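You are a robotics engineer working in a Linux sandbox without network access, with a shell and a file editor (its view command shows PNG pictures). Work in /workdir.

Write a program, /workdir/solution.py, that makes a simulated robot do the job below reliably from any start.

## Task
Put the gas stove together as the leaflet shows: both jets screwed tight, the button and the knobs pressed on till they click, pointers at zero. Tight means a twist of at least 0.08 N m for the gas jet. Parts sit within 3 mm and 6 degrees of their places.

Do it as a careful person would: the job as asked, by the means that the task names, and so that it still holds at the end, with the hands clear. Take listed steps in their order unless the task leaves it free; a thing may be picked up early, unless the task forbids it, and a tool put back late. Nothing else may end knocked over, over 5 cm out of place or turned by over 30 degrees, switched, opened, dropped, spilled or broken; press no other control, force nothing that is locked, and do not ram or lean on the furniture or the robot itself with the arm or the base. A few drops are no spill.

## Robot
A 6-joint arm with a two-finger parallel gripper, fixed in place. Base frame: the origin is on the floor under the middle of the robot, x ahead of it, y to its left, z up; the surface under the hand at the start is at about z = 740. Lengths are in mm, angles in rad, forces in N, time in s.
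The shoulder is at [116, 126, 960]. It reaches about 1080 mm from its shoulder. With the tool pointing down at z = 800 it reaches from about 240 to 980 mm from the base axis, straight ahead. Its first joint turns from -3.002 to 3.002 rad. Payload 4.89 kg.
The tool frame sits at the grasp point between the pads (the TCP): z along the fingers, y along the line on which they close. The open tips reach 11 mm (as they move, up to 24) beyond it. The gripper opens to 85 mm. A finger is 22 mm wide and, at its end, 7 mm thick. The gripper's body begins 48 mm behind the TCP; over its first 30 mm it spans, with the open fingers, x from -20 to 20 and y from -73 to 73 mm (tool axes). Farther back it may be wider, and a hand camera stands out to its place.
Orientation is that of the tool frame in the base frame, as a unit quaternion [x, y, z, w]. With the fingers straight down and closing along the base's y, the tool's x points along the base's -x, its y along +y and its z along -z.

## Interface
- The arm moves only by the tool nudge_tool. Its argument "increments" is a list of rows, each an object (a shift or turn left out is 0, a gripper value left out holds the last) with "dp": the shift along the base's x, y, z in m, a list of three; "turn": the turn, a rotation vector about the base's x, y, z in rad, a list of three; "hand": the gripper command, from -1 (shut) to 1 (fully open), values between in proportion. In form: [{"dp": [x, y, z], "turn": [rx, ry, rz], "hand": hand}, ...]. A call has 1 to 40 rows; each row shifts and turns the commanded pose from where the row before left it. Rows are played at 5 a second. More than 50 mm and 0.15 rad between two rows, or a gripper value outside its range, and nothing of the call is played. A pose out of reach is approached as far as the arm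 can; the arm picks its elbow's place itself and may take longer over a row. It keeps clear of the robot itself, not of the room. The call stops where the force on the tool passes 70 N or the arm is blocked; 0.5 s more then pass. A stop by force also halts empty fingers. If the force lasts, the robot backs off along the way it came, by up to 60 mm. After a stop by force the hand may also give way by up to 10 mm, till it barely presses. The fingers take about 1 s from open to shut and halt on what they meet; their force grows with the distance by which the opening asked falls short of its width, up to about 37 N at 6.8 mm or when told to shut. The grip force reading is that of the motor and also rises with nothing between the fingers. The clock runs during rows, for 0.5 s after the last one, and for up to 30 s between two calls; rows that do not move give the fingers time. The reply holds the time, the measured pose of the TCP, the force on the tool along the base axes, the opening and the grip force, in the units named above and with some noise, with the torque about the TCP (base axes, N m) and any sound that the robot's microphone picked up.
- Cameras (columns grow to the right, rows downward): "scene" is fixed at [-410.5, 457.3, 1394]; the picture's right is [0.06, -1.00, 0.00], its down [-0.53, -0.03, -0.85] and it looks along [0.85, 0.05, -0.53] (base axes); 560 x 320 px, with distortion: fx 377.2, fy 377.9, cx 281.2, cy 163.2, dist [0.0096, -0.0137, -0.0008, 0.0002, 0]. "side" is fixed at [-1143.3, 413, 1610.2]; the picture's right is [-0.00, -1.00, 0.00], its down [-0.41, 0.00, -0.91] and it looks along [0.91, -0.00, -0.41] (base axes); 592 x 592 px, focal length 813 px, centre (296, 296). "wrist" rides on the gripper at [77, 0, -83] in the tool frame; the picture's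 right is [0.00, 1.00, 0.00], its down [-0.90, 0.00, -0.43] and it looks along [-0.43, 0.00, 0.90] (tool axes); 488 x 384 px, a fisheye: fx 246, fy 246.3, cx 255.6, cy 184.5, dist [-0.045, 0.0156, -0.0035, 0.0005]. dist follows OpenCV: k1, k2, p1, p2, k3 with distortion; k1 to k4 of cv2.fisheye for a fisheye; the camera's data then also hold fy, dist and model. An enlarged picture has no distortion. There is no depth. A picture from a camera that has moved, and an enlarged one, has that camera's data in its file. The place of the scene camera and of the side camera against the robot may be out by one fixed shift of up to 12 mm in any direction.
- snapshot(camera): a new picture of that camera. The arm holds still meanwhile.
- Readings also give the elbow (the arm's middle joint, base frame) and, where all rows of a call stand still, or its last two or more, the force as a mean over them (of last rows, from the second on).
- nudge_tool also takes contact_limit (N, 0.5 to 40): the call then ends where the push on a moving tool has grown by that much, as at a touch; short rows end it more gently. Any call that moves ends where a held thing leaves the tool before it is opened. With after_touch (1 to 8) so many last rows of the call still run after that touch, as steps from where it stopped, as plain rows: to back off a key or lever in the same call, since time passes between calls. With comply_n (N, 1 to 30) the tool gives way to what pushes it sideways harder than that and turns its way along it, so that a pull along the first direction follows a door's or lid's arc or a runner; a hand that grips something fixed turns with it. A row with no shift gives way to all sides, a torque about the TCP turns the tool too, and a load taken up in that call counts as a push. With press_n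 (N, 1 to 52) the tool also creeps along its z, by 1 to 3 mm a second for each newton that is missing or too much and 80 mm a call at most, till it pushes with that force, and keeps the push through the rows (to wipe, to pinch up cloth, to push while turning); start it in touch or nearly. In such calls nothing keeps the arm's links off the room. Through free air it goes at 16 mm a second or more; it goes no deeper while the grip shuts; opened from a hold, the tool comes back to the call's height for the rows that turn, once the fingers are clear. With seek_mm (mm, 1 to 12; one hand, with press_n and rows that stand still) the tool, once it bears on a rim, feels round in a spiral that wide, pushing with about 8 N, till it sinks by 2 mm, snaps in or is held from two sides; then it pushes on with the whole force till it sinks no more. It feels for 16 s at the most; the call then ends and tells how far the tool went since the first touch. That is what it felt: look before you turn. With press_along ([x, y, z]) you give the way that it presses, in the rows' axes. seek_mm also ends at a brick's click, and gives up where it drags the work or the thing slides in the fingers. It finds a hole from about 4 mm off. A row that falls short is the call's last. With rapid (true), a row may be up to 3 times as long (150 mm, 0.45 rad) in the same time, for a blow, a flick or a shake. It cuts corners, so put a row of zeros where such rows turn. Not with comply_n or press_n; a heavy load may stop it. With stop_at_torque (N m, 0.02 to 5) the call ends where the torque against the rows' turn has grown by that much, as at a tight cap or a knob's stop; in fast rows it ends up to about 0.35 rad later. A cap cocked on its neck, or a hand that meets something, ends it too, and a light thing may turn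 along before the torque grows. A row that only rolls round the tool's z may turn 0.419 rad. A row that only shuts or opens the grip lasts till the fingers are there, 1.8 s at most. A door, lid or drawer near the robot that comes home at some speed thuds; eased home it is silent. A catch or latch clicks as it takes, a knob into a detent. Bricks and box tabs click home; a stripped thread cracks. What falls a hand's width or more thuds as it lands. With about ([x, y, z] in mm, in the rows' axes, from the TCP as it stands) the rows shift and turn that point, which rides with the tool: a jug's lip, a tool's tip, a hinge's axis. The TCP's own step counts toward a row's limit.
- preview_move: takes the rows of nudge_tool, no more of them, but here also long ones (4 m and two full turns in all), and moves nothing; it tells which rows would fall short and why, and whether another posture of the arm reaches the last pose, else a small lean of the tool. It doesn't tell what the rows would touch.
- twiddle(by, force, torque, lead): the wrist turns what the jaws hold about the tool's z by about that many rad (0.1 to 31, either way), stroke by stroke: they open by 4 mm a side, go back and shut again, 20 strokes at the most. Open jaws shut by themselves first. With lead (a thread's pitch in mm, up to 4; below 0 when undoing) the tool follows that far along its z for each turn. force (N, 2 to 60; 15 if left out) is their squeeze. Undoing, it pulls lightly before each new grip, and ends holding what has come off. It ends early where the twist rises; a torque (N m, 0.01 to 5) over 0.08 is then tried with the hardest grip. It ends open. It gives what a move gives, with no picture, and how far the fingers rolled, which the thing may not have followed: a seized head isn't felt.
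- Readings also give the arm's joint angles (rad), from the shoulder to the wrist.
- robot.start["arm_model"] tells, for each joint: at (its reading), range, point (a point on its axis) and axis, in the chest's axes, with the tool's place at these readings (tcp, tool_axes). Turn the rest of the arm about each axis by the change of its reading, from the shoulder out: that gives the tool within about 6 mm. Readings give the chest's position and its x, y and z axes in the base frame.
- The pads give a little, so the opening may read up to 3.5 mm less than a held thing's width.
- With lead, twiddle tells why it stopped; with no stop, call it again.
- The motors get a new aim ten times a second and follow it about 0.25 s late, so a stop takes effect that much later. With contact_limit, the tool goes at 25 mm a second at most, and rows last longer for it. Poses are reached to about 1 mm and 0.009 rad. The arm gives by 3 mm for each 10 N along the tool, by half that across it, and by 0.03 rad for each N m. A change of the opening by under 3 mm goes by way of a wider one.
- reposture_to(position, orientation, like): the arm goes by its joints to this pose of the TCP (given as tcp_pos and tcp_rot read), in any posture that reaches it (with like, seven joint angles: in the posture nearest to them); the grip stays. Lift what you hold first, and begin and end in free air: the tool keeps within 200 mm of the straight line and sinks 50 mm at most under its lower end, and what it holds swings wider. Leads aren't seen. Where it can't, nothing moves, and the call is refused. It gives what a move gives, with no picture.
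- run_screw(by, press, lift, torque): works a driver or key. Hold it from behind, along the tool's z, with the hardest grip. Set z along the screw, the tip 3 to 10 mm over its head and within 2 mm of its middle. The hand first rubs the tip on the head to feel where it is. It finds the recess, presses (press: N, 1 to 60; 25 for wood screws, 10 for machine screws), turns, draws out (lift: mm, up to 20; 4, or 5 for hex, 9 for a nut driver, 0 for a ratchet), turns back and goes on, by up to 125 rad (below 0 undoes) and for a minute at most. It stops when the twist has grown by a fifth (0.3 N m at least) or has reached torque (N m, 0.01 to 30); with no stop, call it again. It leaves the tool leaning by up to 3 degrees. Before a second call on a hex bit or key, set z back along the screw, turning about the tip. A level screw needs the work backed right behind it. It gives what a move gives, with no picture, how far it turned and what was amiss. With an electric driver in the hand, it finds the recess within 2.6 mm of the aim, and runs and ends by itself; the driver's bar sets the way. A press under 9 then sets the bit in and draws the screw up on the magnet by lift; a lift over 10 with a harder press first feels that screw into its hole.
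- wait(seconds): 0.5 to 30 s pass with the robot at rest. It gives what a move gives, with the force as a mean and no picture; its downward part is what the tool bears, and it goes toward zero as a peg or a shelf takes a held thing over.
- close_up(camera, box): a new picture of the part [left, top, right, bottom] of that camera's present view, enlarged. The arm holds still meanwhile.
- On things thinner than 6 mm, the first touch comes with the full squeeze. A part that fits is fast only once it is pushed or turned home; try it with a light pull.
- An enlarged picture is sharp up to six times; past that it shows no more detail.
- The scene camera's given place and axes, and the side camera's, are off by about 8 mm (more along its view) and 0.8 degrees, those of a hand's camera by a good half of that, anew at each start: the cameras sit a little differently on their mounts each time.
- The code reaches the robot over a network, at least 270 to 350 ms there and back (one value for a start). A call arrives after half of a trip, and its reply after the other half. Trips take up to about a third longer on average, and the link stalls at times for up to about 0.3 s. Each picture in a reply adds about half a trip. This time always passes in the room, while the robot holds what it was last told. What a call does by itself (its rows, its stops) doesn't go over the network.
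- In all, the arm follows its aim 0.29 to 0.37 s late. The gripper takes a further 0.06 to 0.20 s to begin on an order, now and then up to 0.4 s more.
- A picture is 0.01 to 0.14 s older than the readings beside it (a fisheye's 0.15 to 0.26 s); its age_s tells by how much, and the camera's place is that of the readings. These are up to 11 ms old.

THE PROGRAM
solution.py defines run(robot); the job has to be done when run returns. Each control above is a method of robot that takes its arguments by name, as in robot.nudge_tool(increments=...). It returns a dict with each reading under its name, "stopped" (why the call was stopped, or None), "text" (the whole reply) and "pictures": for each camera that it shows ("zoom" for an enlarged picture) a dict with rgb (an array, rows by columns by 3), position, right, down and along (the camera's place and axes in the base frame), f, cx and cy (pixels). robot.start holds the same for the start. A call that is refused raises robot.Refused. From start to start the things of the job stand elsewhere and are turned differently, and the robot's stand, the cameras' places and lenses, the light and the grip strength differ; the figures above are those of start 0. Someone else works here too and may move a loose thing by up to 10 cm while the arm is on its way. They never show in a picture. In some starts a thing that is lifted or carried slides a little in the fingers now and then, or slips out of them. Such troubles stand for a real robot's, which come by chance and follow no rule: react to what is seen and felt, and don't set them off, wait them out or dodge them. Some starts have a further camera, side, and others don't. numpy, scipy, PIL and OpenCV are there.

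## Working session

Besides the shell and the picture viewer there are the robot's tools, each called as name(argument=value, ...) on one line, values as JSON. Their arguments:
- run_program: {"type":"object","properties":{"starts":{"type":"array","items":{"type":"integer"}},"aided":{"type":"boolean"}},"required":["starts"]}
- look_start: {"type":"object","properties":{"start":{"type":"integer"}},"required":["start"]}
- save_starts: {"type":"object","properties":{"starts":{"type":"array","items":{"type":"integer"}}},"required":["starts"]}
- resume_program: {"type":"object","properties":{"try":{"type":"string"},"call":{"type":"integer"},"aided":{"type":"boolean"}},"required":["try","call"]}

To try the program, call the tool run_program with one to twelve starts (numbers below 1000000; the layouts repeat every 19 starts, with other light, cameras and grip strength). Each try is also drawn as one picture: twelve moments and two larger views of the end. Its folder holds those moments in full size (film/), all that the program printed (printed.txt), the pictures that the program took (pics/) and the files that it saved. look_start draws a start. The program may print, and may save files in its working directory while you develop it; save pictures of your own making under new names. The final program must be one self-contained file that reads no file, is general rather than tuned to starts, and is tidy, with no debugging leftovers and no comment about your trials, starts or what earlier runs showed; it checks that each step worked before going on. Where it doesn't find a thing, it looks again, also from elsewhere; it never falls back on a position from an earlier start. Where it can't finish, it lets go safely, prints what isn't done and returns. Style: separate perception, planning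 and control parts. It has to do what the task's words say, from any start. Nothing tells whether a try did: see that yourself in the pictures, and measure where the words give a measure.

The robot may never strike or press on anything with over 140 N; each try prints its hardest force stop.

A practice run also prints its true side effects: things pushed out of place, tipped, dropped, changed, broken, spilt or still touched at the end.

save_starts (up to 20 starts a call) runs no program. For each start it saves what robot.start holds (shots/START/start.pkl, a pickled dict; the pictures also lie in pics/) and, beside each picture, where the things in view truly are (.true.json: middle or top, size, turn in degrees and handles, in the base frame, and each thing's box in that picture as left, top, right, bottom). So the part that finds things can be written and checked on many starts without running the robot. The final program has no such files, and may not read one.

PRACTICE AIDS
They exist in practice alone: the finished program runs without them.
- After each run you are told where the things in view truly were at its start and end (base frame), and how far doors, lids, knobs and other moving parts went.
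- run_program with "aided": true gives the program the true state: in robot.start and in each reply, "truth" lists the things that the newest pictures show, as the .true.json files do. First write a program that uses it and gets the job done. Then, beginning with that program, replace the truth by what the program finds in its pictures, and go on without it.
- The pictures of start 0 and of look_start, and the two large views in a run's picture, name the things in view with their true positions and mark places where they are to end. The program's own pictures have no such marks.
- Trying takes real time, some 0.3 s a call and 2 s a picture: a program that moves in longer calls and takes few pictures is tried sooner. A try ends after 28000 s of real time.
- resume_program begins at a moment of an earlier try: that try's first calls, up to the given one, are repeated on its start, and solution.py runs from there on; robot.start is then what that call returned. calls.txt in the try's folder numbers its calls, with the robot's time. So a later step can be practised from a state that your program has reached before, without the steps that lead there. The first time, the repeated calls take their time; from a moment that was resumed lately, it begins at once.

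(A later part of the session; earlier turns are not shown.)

View /workdir/pics/a.png

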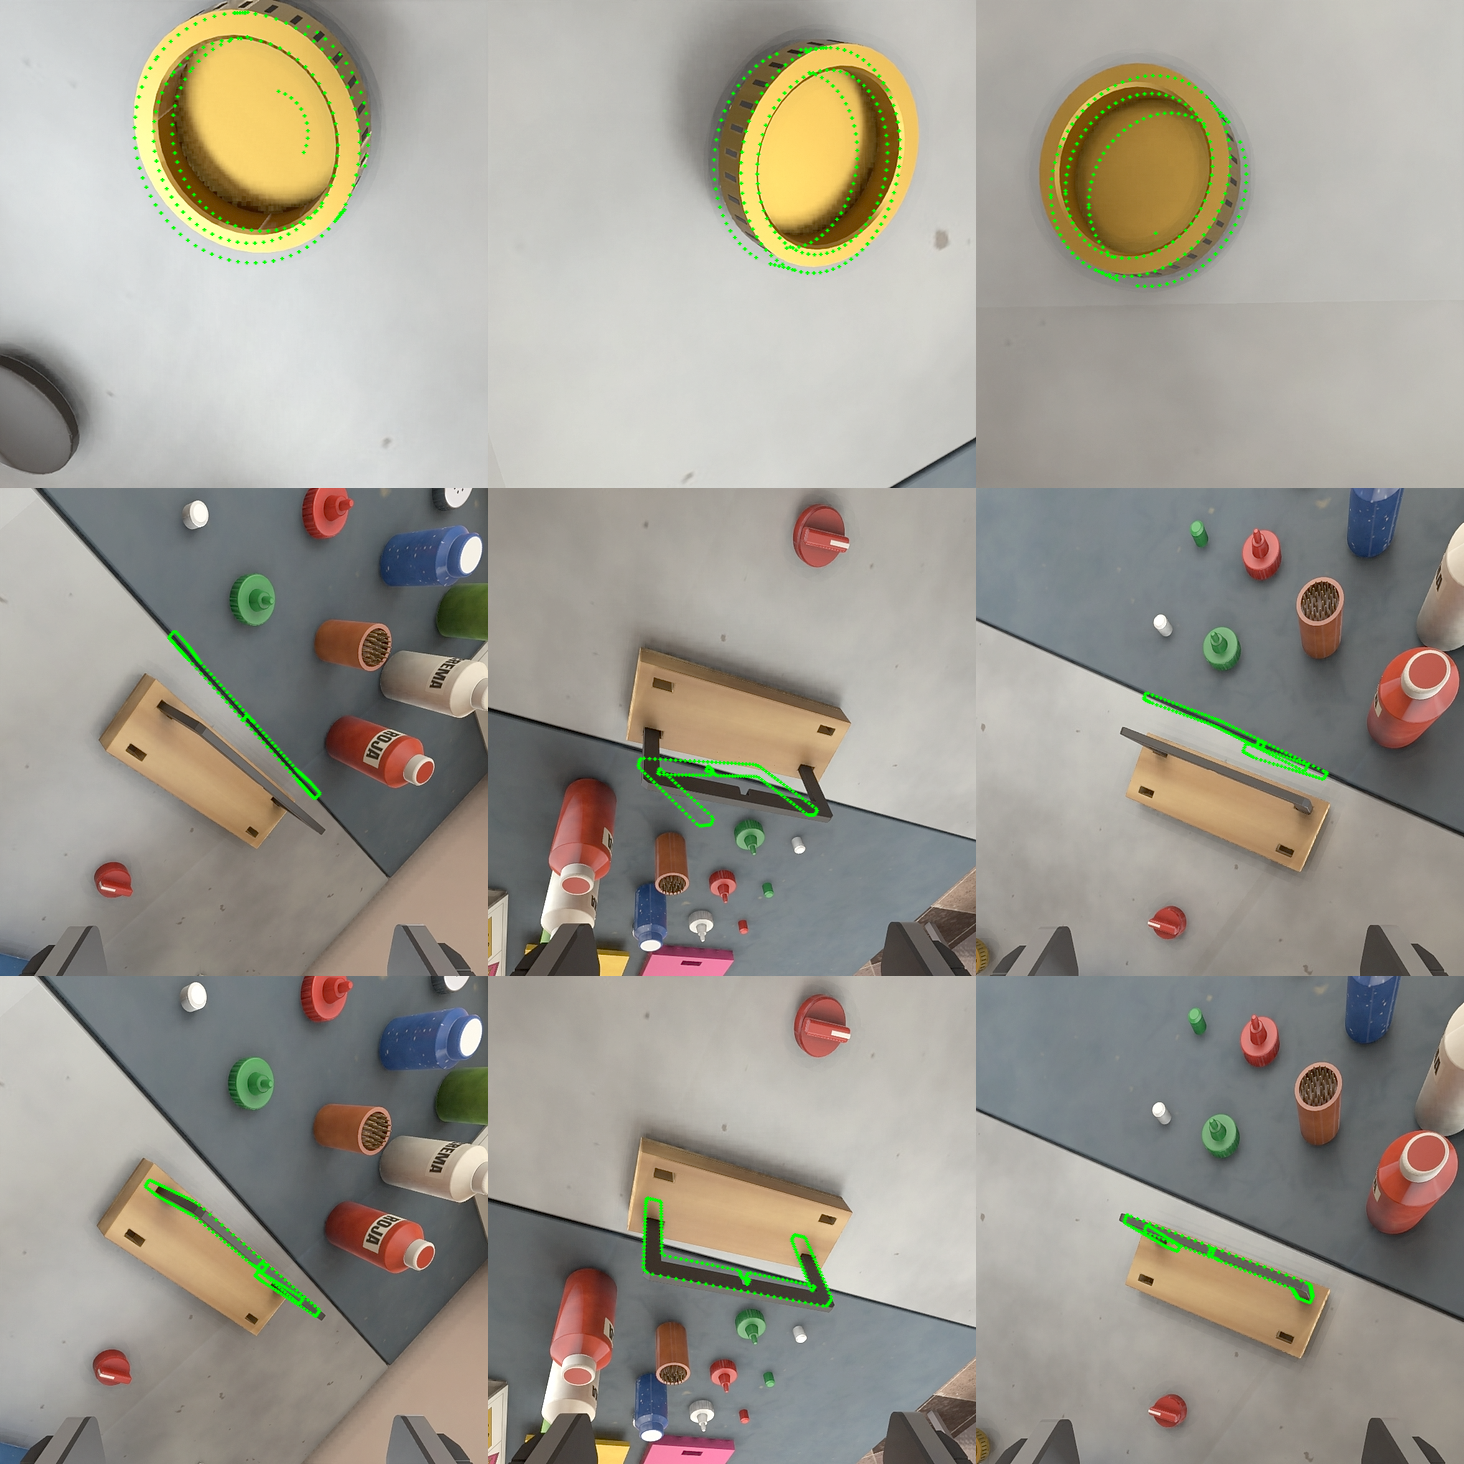

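```bash
cd /workdir; wc -l src/*.py; cat src/p0_head.py src/p1_shapes.py src/p2_kit.py src/p2b_solid.py
```

```text
    64 src/p0_head.py
    88 src/p1_shapes.py
   105 src/p2_kit.py
    49 src/p2b_solid.py
   177 src/p3_view.py
   435 src/p4_find.py
   119 src/p4b_fallen.py
   428 src/p5_plan.py
   126 src/p6_ctrl.py
   483 src/p7_job.py
  2074 total
"""Puts the gas stove together in the order of its leaflet.

Lengths are in mm and angles in rad. A pose is a 4 x 4 matrix in the frame of the arm's readings.
The file has four parts: what is known of the kit, perception, planning and control.
"""
from collections import Counter, namedtuple
from dataclasses import dataclass, field, replace
from functools import cached_property, lru_cache
from itertools import combinations, product

import cv2
import numpy as np
from scipy.linalg import block_diag
from scipy.optimize import least_squares
from scipy.spatial import cKDTree
from scipy.spatial.transform import Rotation

cv2.setNumThreads(1)

UP = np.array([0.0, 0.0, 1.0])


def turn(x=0.0, y=0.0, z=0.0):
    """The pose that turns by a rotation vector."""
    pose = np.eye(4)
    pose[:3, :3] = Rotation.from_rotvec([x, y, z]).as_matrix()
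    return pose


def shift(x=0.0, y=0.0, z=0.0):
    pose = np.eye(4)
    pose[:3, 3] = x, y, z
    return pose


def inverse(pose):
    return np.linalg.inv(pose)


def apply(pose, points):
    return np.asarray(points, float) @ pose[:3, :3].T + pose[:3, 3]


def rotvec(pose):
    return Rotation.from_matrix(pose[:3, :3]).as_rotvec()


def yaw_of(pose):
    return np.arctan2(pose[1, 0] - pose[0, 1], pose[0, 0] + pose[1, 1])


def tilt_of(pose):
    return np.arccos(np.clip(pose[2, 2], -1, 1))


def wrap(angle):
    return (angle + np.pi) % (2 * np.pi) - np.pi


def unit(vectors):
    return vectors / np.maximum(np.linalg.norm(vectors, axis=-1, keepdims=True), 1e-9)


DOWN = turn(y=np.pi)    # fingers down; the hand's camera then looks ahead along +x


# ======================================================================================
# The kit: shapes of the parts and their places on the stove
# ======================================================================================
# A shape is a table of points on a thing's edges. A row holds the point, the edge's direction,
# the normals of the two faces that meet there, and 1 if it shows only as an outline.

def outward(angles):
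    return np.stack([np.cos(angles), np.sin(angles), 0 * angles], -1)


def ring(radius, z, side=0):
    """A level circle, seen from above (side 0), on an outer wall (1) or on an inner wall (-1)."""
    out = outward(np.linspace(0, 2 * np.pi, int(24 + 1.5 * radius), endpoint=False))
    normal = side * out if side else 0 * out + UP
    return np.c_[radius * out + z * UP, np.cross(UP, out), normal, normal, np.zeros(len(out))]


def line(a, b, normal, other=None, outline=False):
    a, b = np.array(a, float), np.array(b, float)
    length = np.linalg.norm(b - a)
    count = int(max(2, min(length / 2, 8 + length / 8)))
    rest = np.r_[(b - a) / length, normal, normal if other is None else other, outline]
    return np.array([np.r_[a + (k + 0.5) / count * (b - a), rest] for k in range(count)])


def prism(corners, low, high, smooth=False):
    """An upright prism over corners that run anticlockwise; smooth ones show only their outline."""
    corners = np.c_[corners, np.zeros(len(corners))]
    following = np.roll(corners, -1, 0)
    faces = unit(np.cross(following - corners, UP))
    edges = []
    for a, b, face, before in zip(corners, following, faces, np.roll(faces, 1, 0)):
        if high > low:
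            edges.append(line(a + low * UP, a + high * UP, face, before, outline=True))
        if not smooth:
            edges.append(line(a + high * UP, b + high * UP, UP))
        if not smooth and high > low:
            edges.append(line(a + low * UP, b + low * UP, face))
    return np.vstack(edges)


def polygon(radius, count):
    return radius * outward(2 * np.pi * np.arange(count) / count)[:, :2]


def oblong(length, width):
    return np.array([[1, 1], [-1, 1], [-1, -1], [1, -1]]) * [length / 2, width / 2]


def cylinder(radius, low, high):
    return np.vstack([ring(radius, high), ring(radius, low, 1),
                      prism(polygon(radius, 48), low, high, smooth=True)])


def slab(corners, low, high, outline=False):
    """All edges of an upright prism over corners that run anticlockwise."""
    corners = np.c_[corners, np.zeros(len(corners))]
    following = np.roll(corners, -1, 0)
    faces = unit(np.cross(following - corners, UP))
    edges = []
    for a, b, face, before in zip(corners, following, faces, np.roll(faces, 1, 0)):
        edges += [line(a + low * UP, a + high * UP, face, before, outline),
                  line(a + low * UP, b + low * UP, face, -UP, outline),
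                  line(a + high * UP, b + high * UP, face, UP, outline)]
    return np.vstack(edges)


def lathe(profile):
    """All edges of a turned body. Its profile lists radii and heights and runs anticlockwise."""
    corners = np.insert(np.array(profile, float), 1, 0, axis=1)
    following = np.roll(corners, -1, 0)
    faces = unit(np.cross((0, 1, 0), following - corners))
    edges = []
    for a, b, face, before in zip(corners, following, faces, np.roll(faces, 1, 0)):
        if a[0] > 0:
            point = np.r_[a, 0, 1, 0, face, before, 0][None]
            edges += [moved(point, turn(z=yaw)) for yaw in np.arange(0, 2 * np.pi, 1 / (2 + a[0] / 3))]
        if face[0] > 0.5:
            side = line(a, b, *(apply(turn(z=yaw), face) for yaw in (-np.pi / 48, np.pi / 48)), outline=True)
            edges += [moved(side, turn(z=np.pi * k / 24)) for k in range(48)]
    return np.vstack(edges)


def moved(shape, pose):
    turned = [shape[:, k:k + 3] @ pose[:3, :3].T for k in (3, 6, 9)]
    return np.c_[apply(pose, shape[:, :3]), np.hstack(turned), shape[:, 12]]


@dataclass(eq=False)
class Kind:
    """A sort of part. Its frame lies in the middle of its underside as it stands upright."""
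    name: str
    shape: np.ndarray
    radius: float
    height: float
    face: tuple             # how it shows from above: height, inner radius, colour
    width: float            # what the fingers shut on
    tips: float             # height of the fingertips in the grip
    seat: float             # height of its underside over the stove's top once it is home
    lead: float             # how much higher it stands if it has missed its place
    floor: float = 3.0      # lowest height for the corner of a leaning finger
    grips: tuple = tuple((np.pi * k / 12, 0, 0) for k in range(24))     # yaw, shift along, across
    stances: int = 24       # how many yaws will do on the stove
    half_length: float = 0.0
    cant: float = 0.0       # how far the fingers point inwards when they grip off the middle

    @property
    def span(self):
        return 2 * (self.radius + self.half_length)

    @property
    def size(self):
        return np.hypot(self.span, self.height)

    def middle(self, pose):
        return apply(pose, self.height / 2 * UP)


def crown(name, radius):
    shape = np.vstack([cylinder(radius, 12, 24), ring(radius - 5.1, 24), ring(radius - 5.3, 11.6, -1)])
    return Kind(name, shape, radius, 24, (24, radius - 5, "yellow"), 2 * radius, 12.5, 37, 8)


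def cap(name, radius):
    shape = cylinder(radius - 0.1, 6.5, 12.3)
    return Kind(name, shape, radius, 14, (12, 0, "dark"), 2 * radius, 6.8, 55, 6)


def bar(name, offsets):
    beam = moved(prism(oblong(17, 6), -62, 62, smooth=True), shift(z=86.5) @ turn(y=np.pi / 2))
    legs = [moved(prism(oblong(12, 6), 28, 76, smooth=True), shift(x)) for x in (-70.7, 70.7)]
    grips = tuple((yaw, along, 0) for yaw in (0, np.pi) for along in offsets)
    return Kind(name, np.vstack([beam, *legs]), 3, 95, None, 6, 81, 0, 17,
                grips=grips, stances=2, half_length=74)


DISH = Kind("drip dish",
            np.vstack([ring(54.9, 19), ring(51.8, 19), ring(43, 3), ring(16.2, 3), ring(54.9, 12, 1)]),
            55, 19, (18, 51.5, "grey"), 7.2, 9.5, 0, 17, floor=9.5, cant=0.42,
            grips=tuple((np.pi * k / 12, 0, side) for k in range(24) for side in (-50.1, 50.1)))
JET = Kind("gas jet",
           np.vstack([prism(polygon(9, 6), 0, 11.8), prism(polygon(5.7, 6), 12, 12), ring(0.8, 16)[::3]]),
           9, 16, (12, 0, "yellow"), 17.5, 3, 17, 7, grips=tuple((np.pi * (k + 0.5) / 6, 0, 0) for k in range(12)))
TUBE = Kind("mixer tube", np.vstack([cylinder(15, 0, 40), ring(12.3, 40), ring(11.3, 39, -1)]),
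            15, 40, (40, 11.8, "grey"), 30, 20, 5, 28)
KNOB = Kind("knob", np.vstack([cylinder(15.8, 0, 12.6), prism(oblong(7.4, 30), 25.6, 25.6)]),
            16, 26, (12, 0, "red"), 8, 16, 4, 12, floor=15.5,
            grips=((np.pi / 2, 0, 0), (-np.pi / 2, 0, 0)), stances=1)
BUTTON = Kind("button", cylinder(9.5, 0, 17), 9.5, 19, (18, 0, "yellow"), 19, 5, 4, 12)
LARGE_CROWN, SMALL_CROWN = crown("large flame crown", 29), crown("small flame crown", 22)
LARGE_CAP, SMALL_CAP = cap("large burner cap", 29), cap("small burner cap", 22)
LOWER_BAR, UPPER_BAR = bar("lower pan bar", (0, -20, 20, -40, 40)), bar("upper pan bar", (-20, 20, -40, 40))
BARS = LOWER_BAR, UPPER_BAR
LOOKALIKE = {JET: BUTTON, BUTTON: JET, LOWER_BAR: UPPER_BAR, UPPER_BAR: LOWER_BAR}
BAR_IN_RACK = 6             # height of a racked bar's feet over the table
BLADE = 8                   # how far a knob's pointer lies from its middle, towards -y

# The stove's frame lies on its top between the burners; the zero marks are towards -y.
STOVE_HEIGHT = 46
STOVE_MIDDLE, STOVE_HALF = shift(y=-22.5), np.array([178, 103.5])
LEFT, RIGHT = shift(-90), shift(90)
SPINDLES = [shift(x, -95) for x in (0, -90, 90)]
SOCKETS = [burner @ turn(z=np.pi * k / 4) @ shift(70.7) for burner in (LEFT, RIGHT) for k in (1, 3, 5, 7)]
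STOVE_SHAPE = np.vstack(
    [moved(np.vstack([prism(oblong(18.6, 12.6), 0, 11.9), prism(oblong(13.3, 7.3), 12, 12)]), at)
     for at in SOCKETS]
    + [moved(np.vstack([ring(15.4, 4), ring(10.6, 16.5)]), at) for at in (LEFT, RIGHT)]
    + [moved(ring(6.9, 3.7), at) for at in SPINDLES])

# The leaflet's steps in their order. A knob with no turn in the stove's frame points at zero.
STEPS = [(DISH, LEFT), (DISH, RIGHT), (JET, LEFT), (JET, RIGHT), (TUBE, LEFT), (TUBE, RIGHT),
         (LARGE_CROWN, LEFT), (SMALL_CROWN, RIGHT), (LARGE_CAP, LEFT), (SMALL_CAP, RIGHT),
         (LOWER_BAR, LEFT @ turn(z=np.pi / 4)), (LOWER_BAR, RIGHT @ turn(z=np.pi / 4)),
         (UPPER_BAR, LEFT @ turn(z=-np.pi / 4)), (UPPER_BAR, RIGHT @ turn(z=-np.pi / 4)),
         (BUTTON, SPINDLES[0]), (KNOB, SPINDLES[1]), (KNOB, SPINDLES[2])]


@dataclass(eq=False)
class Part:
    kind: Kind
    pose: np.ndarray
    sure: bool = False      # told from its lookalike at close range
    stray: bool = False     # it may have fallen and lie anyhow

    @property
    def middle(self):
        return self.kind.middle(self.pose)

    @property
    def upright(self):
        return tilt_of(self.pose) < 0.09


@dataclass
class Solid:
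    """A part as it shows from all sides, and the ways to take it wherever it has fallen."""
    colour: str
    profile: list           # of its turned body
    holds: list             # frames (the fingers shut along their y) with the width there
    details: tuple = ()     # further edges
    period: float = 0.0     # the turn about its axis after which it looks the same; 0 if it is round

    @cached_property
    def shape(self):
        return np.vstack([lathe(self.profile), *self.details] if self.profile else self.details)


def girdle(height, width):
    return [(turn(z=np.pi * k / 12) @ shift(z=height), width) for k in range(24)]


def crown_solid(r):
    profile = [(0, 0), (10.7, 0), (10.7, 9), (r - 3, 9), (r, 12), (r, 24), (r - 5.2, 24), (r - 5.2, 11.6), (0, 11.6)]
    return Solid("yellow", profile, girdle(18, 2 * r))


def cap_solid(r):
    return Solid("dark", [(0, 0), (r - 6.8, 0), (r - 6.3, 6.5), (r, 6.5), (r, 12.3), (0, 14)], girdle(9.4, 2 * r))


def bar_solid(notch_on_top):
    lower, upper = [(-3.5, 78), (-3.5, 86.5), (3.5, 86.5), (3.5, 78)], [(3.5, 95), (3.5, 86.5), (-3.5, 86.5), (-3.5, 95)]
    outline = [(-76.7, 0), (-64.7, 0), (-64.7, 78), *lower * (not notch_on_top), (64.7, 78), (64.7, 0), (76.7, 0),
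               (76.7, 91), (73, 95), *upper * notch_on_top, (-73, 95), (-76.7, 91)]
    holds = [(turn(z=yaw) @ shift(x, 0, 87), 6) for yaw in (0, np.pi) for x in (-40, -20, 20, 40)]
    holds += [(turn(z=yaw) @ shift(0, y, z), 12) for yaw in (-np.pi / 2, np.pi / 2) for y in (-70.7, 70.7) for z in (45, 60)]
    return Solid("dark", [], holds, [moved(slab(outline, -3, 3, outline=True), turn(x=np.pi / 2))], np.pi)


SOLIDS = {
    DISH: Solid("grey", [(16.2, 0), (45, 0), (54.9, 12), (54.9, 19), (51.8, 19), (51.8, 13), (43, 3), (16.2, 3)],
                [(turn(z=yaw) @ shift(0, 1.05 * side, 15) @ turn(x=-DISH.cant * np.sign(side)), DISH.width)
                 for yaw, _, side in DISH.grips]),
    JET: Solid("yellow", [(0, 12), (5.2, 12), (2.6, 16), (0, 16)], girdle(6, 17), [slab(polygon(9, 6), 0, 12)], np.pi / 3),
    TUBE: Solid("grey", [(12, 0), (15, 0), (15, 40), (12, 40)], girdle(20, 30)),
    KNOB: Solid("red", [(3.7, 0), (15.9, 0), (15.9, 12.6), (14.5, 14), (0, 14), (0, 8), (3.7, 8)], girdle(6.5, 32),
                [slab(oblong(7.6, 30), 14, 25.8)], np.pi),
    BUTTON: Solid("yellow", [(3.7, 0), (9.5, 0), (9.5, 17), (8, 19), (0, 19), (0, 8), (3.7, 8)], girdle(9, 19)),
    LARGE_CROWN: crown_solid(29), SMALL_CROWN: crown_solid(22), LARGE_CAP: cap_solid(29), SMALL_CAP: cap_solid(22),
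    LOWER_BAR: bar_solid(True), UPPER_BAR: bar_solid(False)}
```

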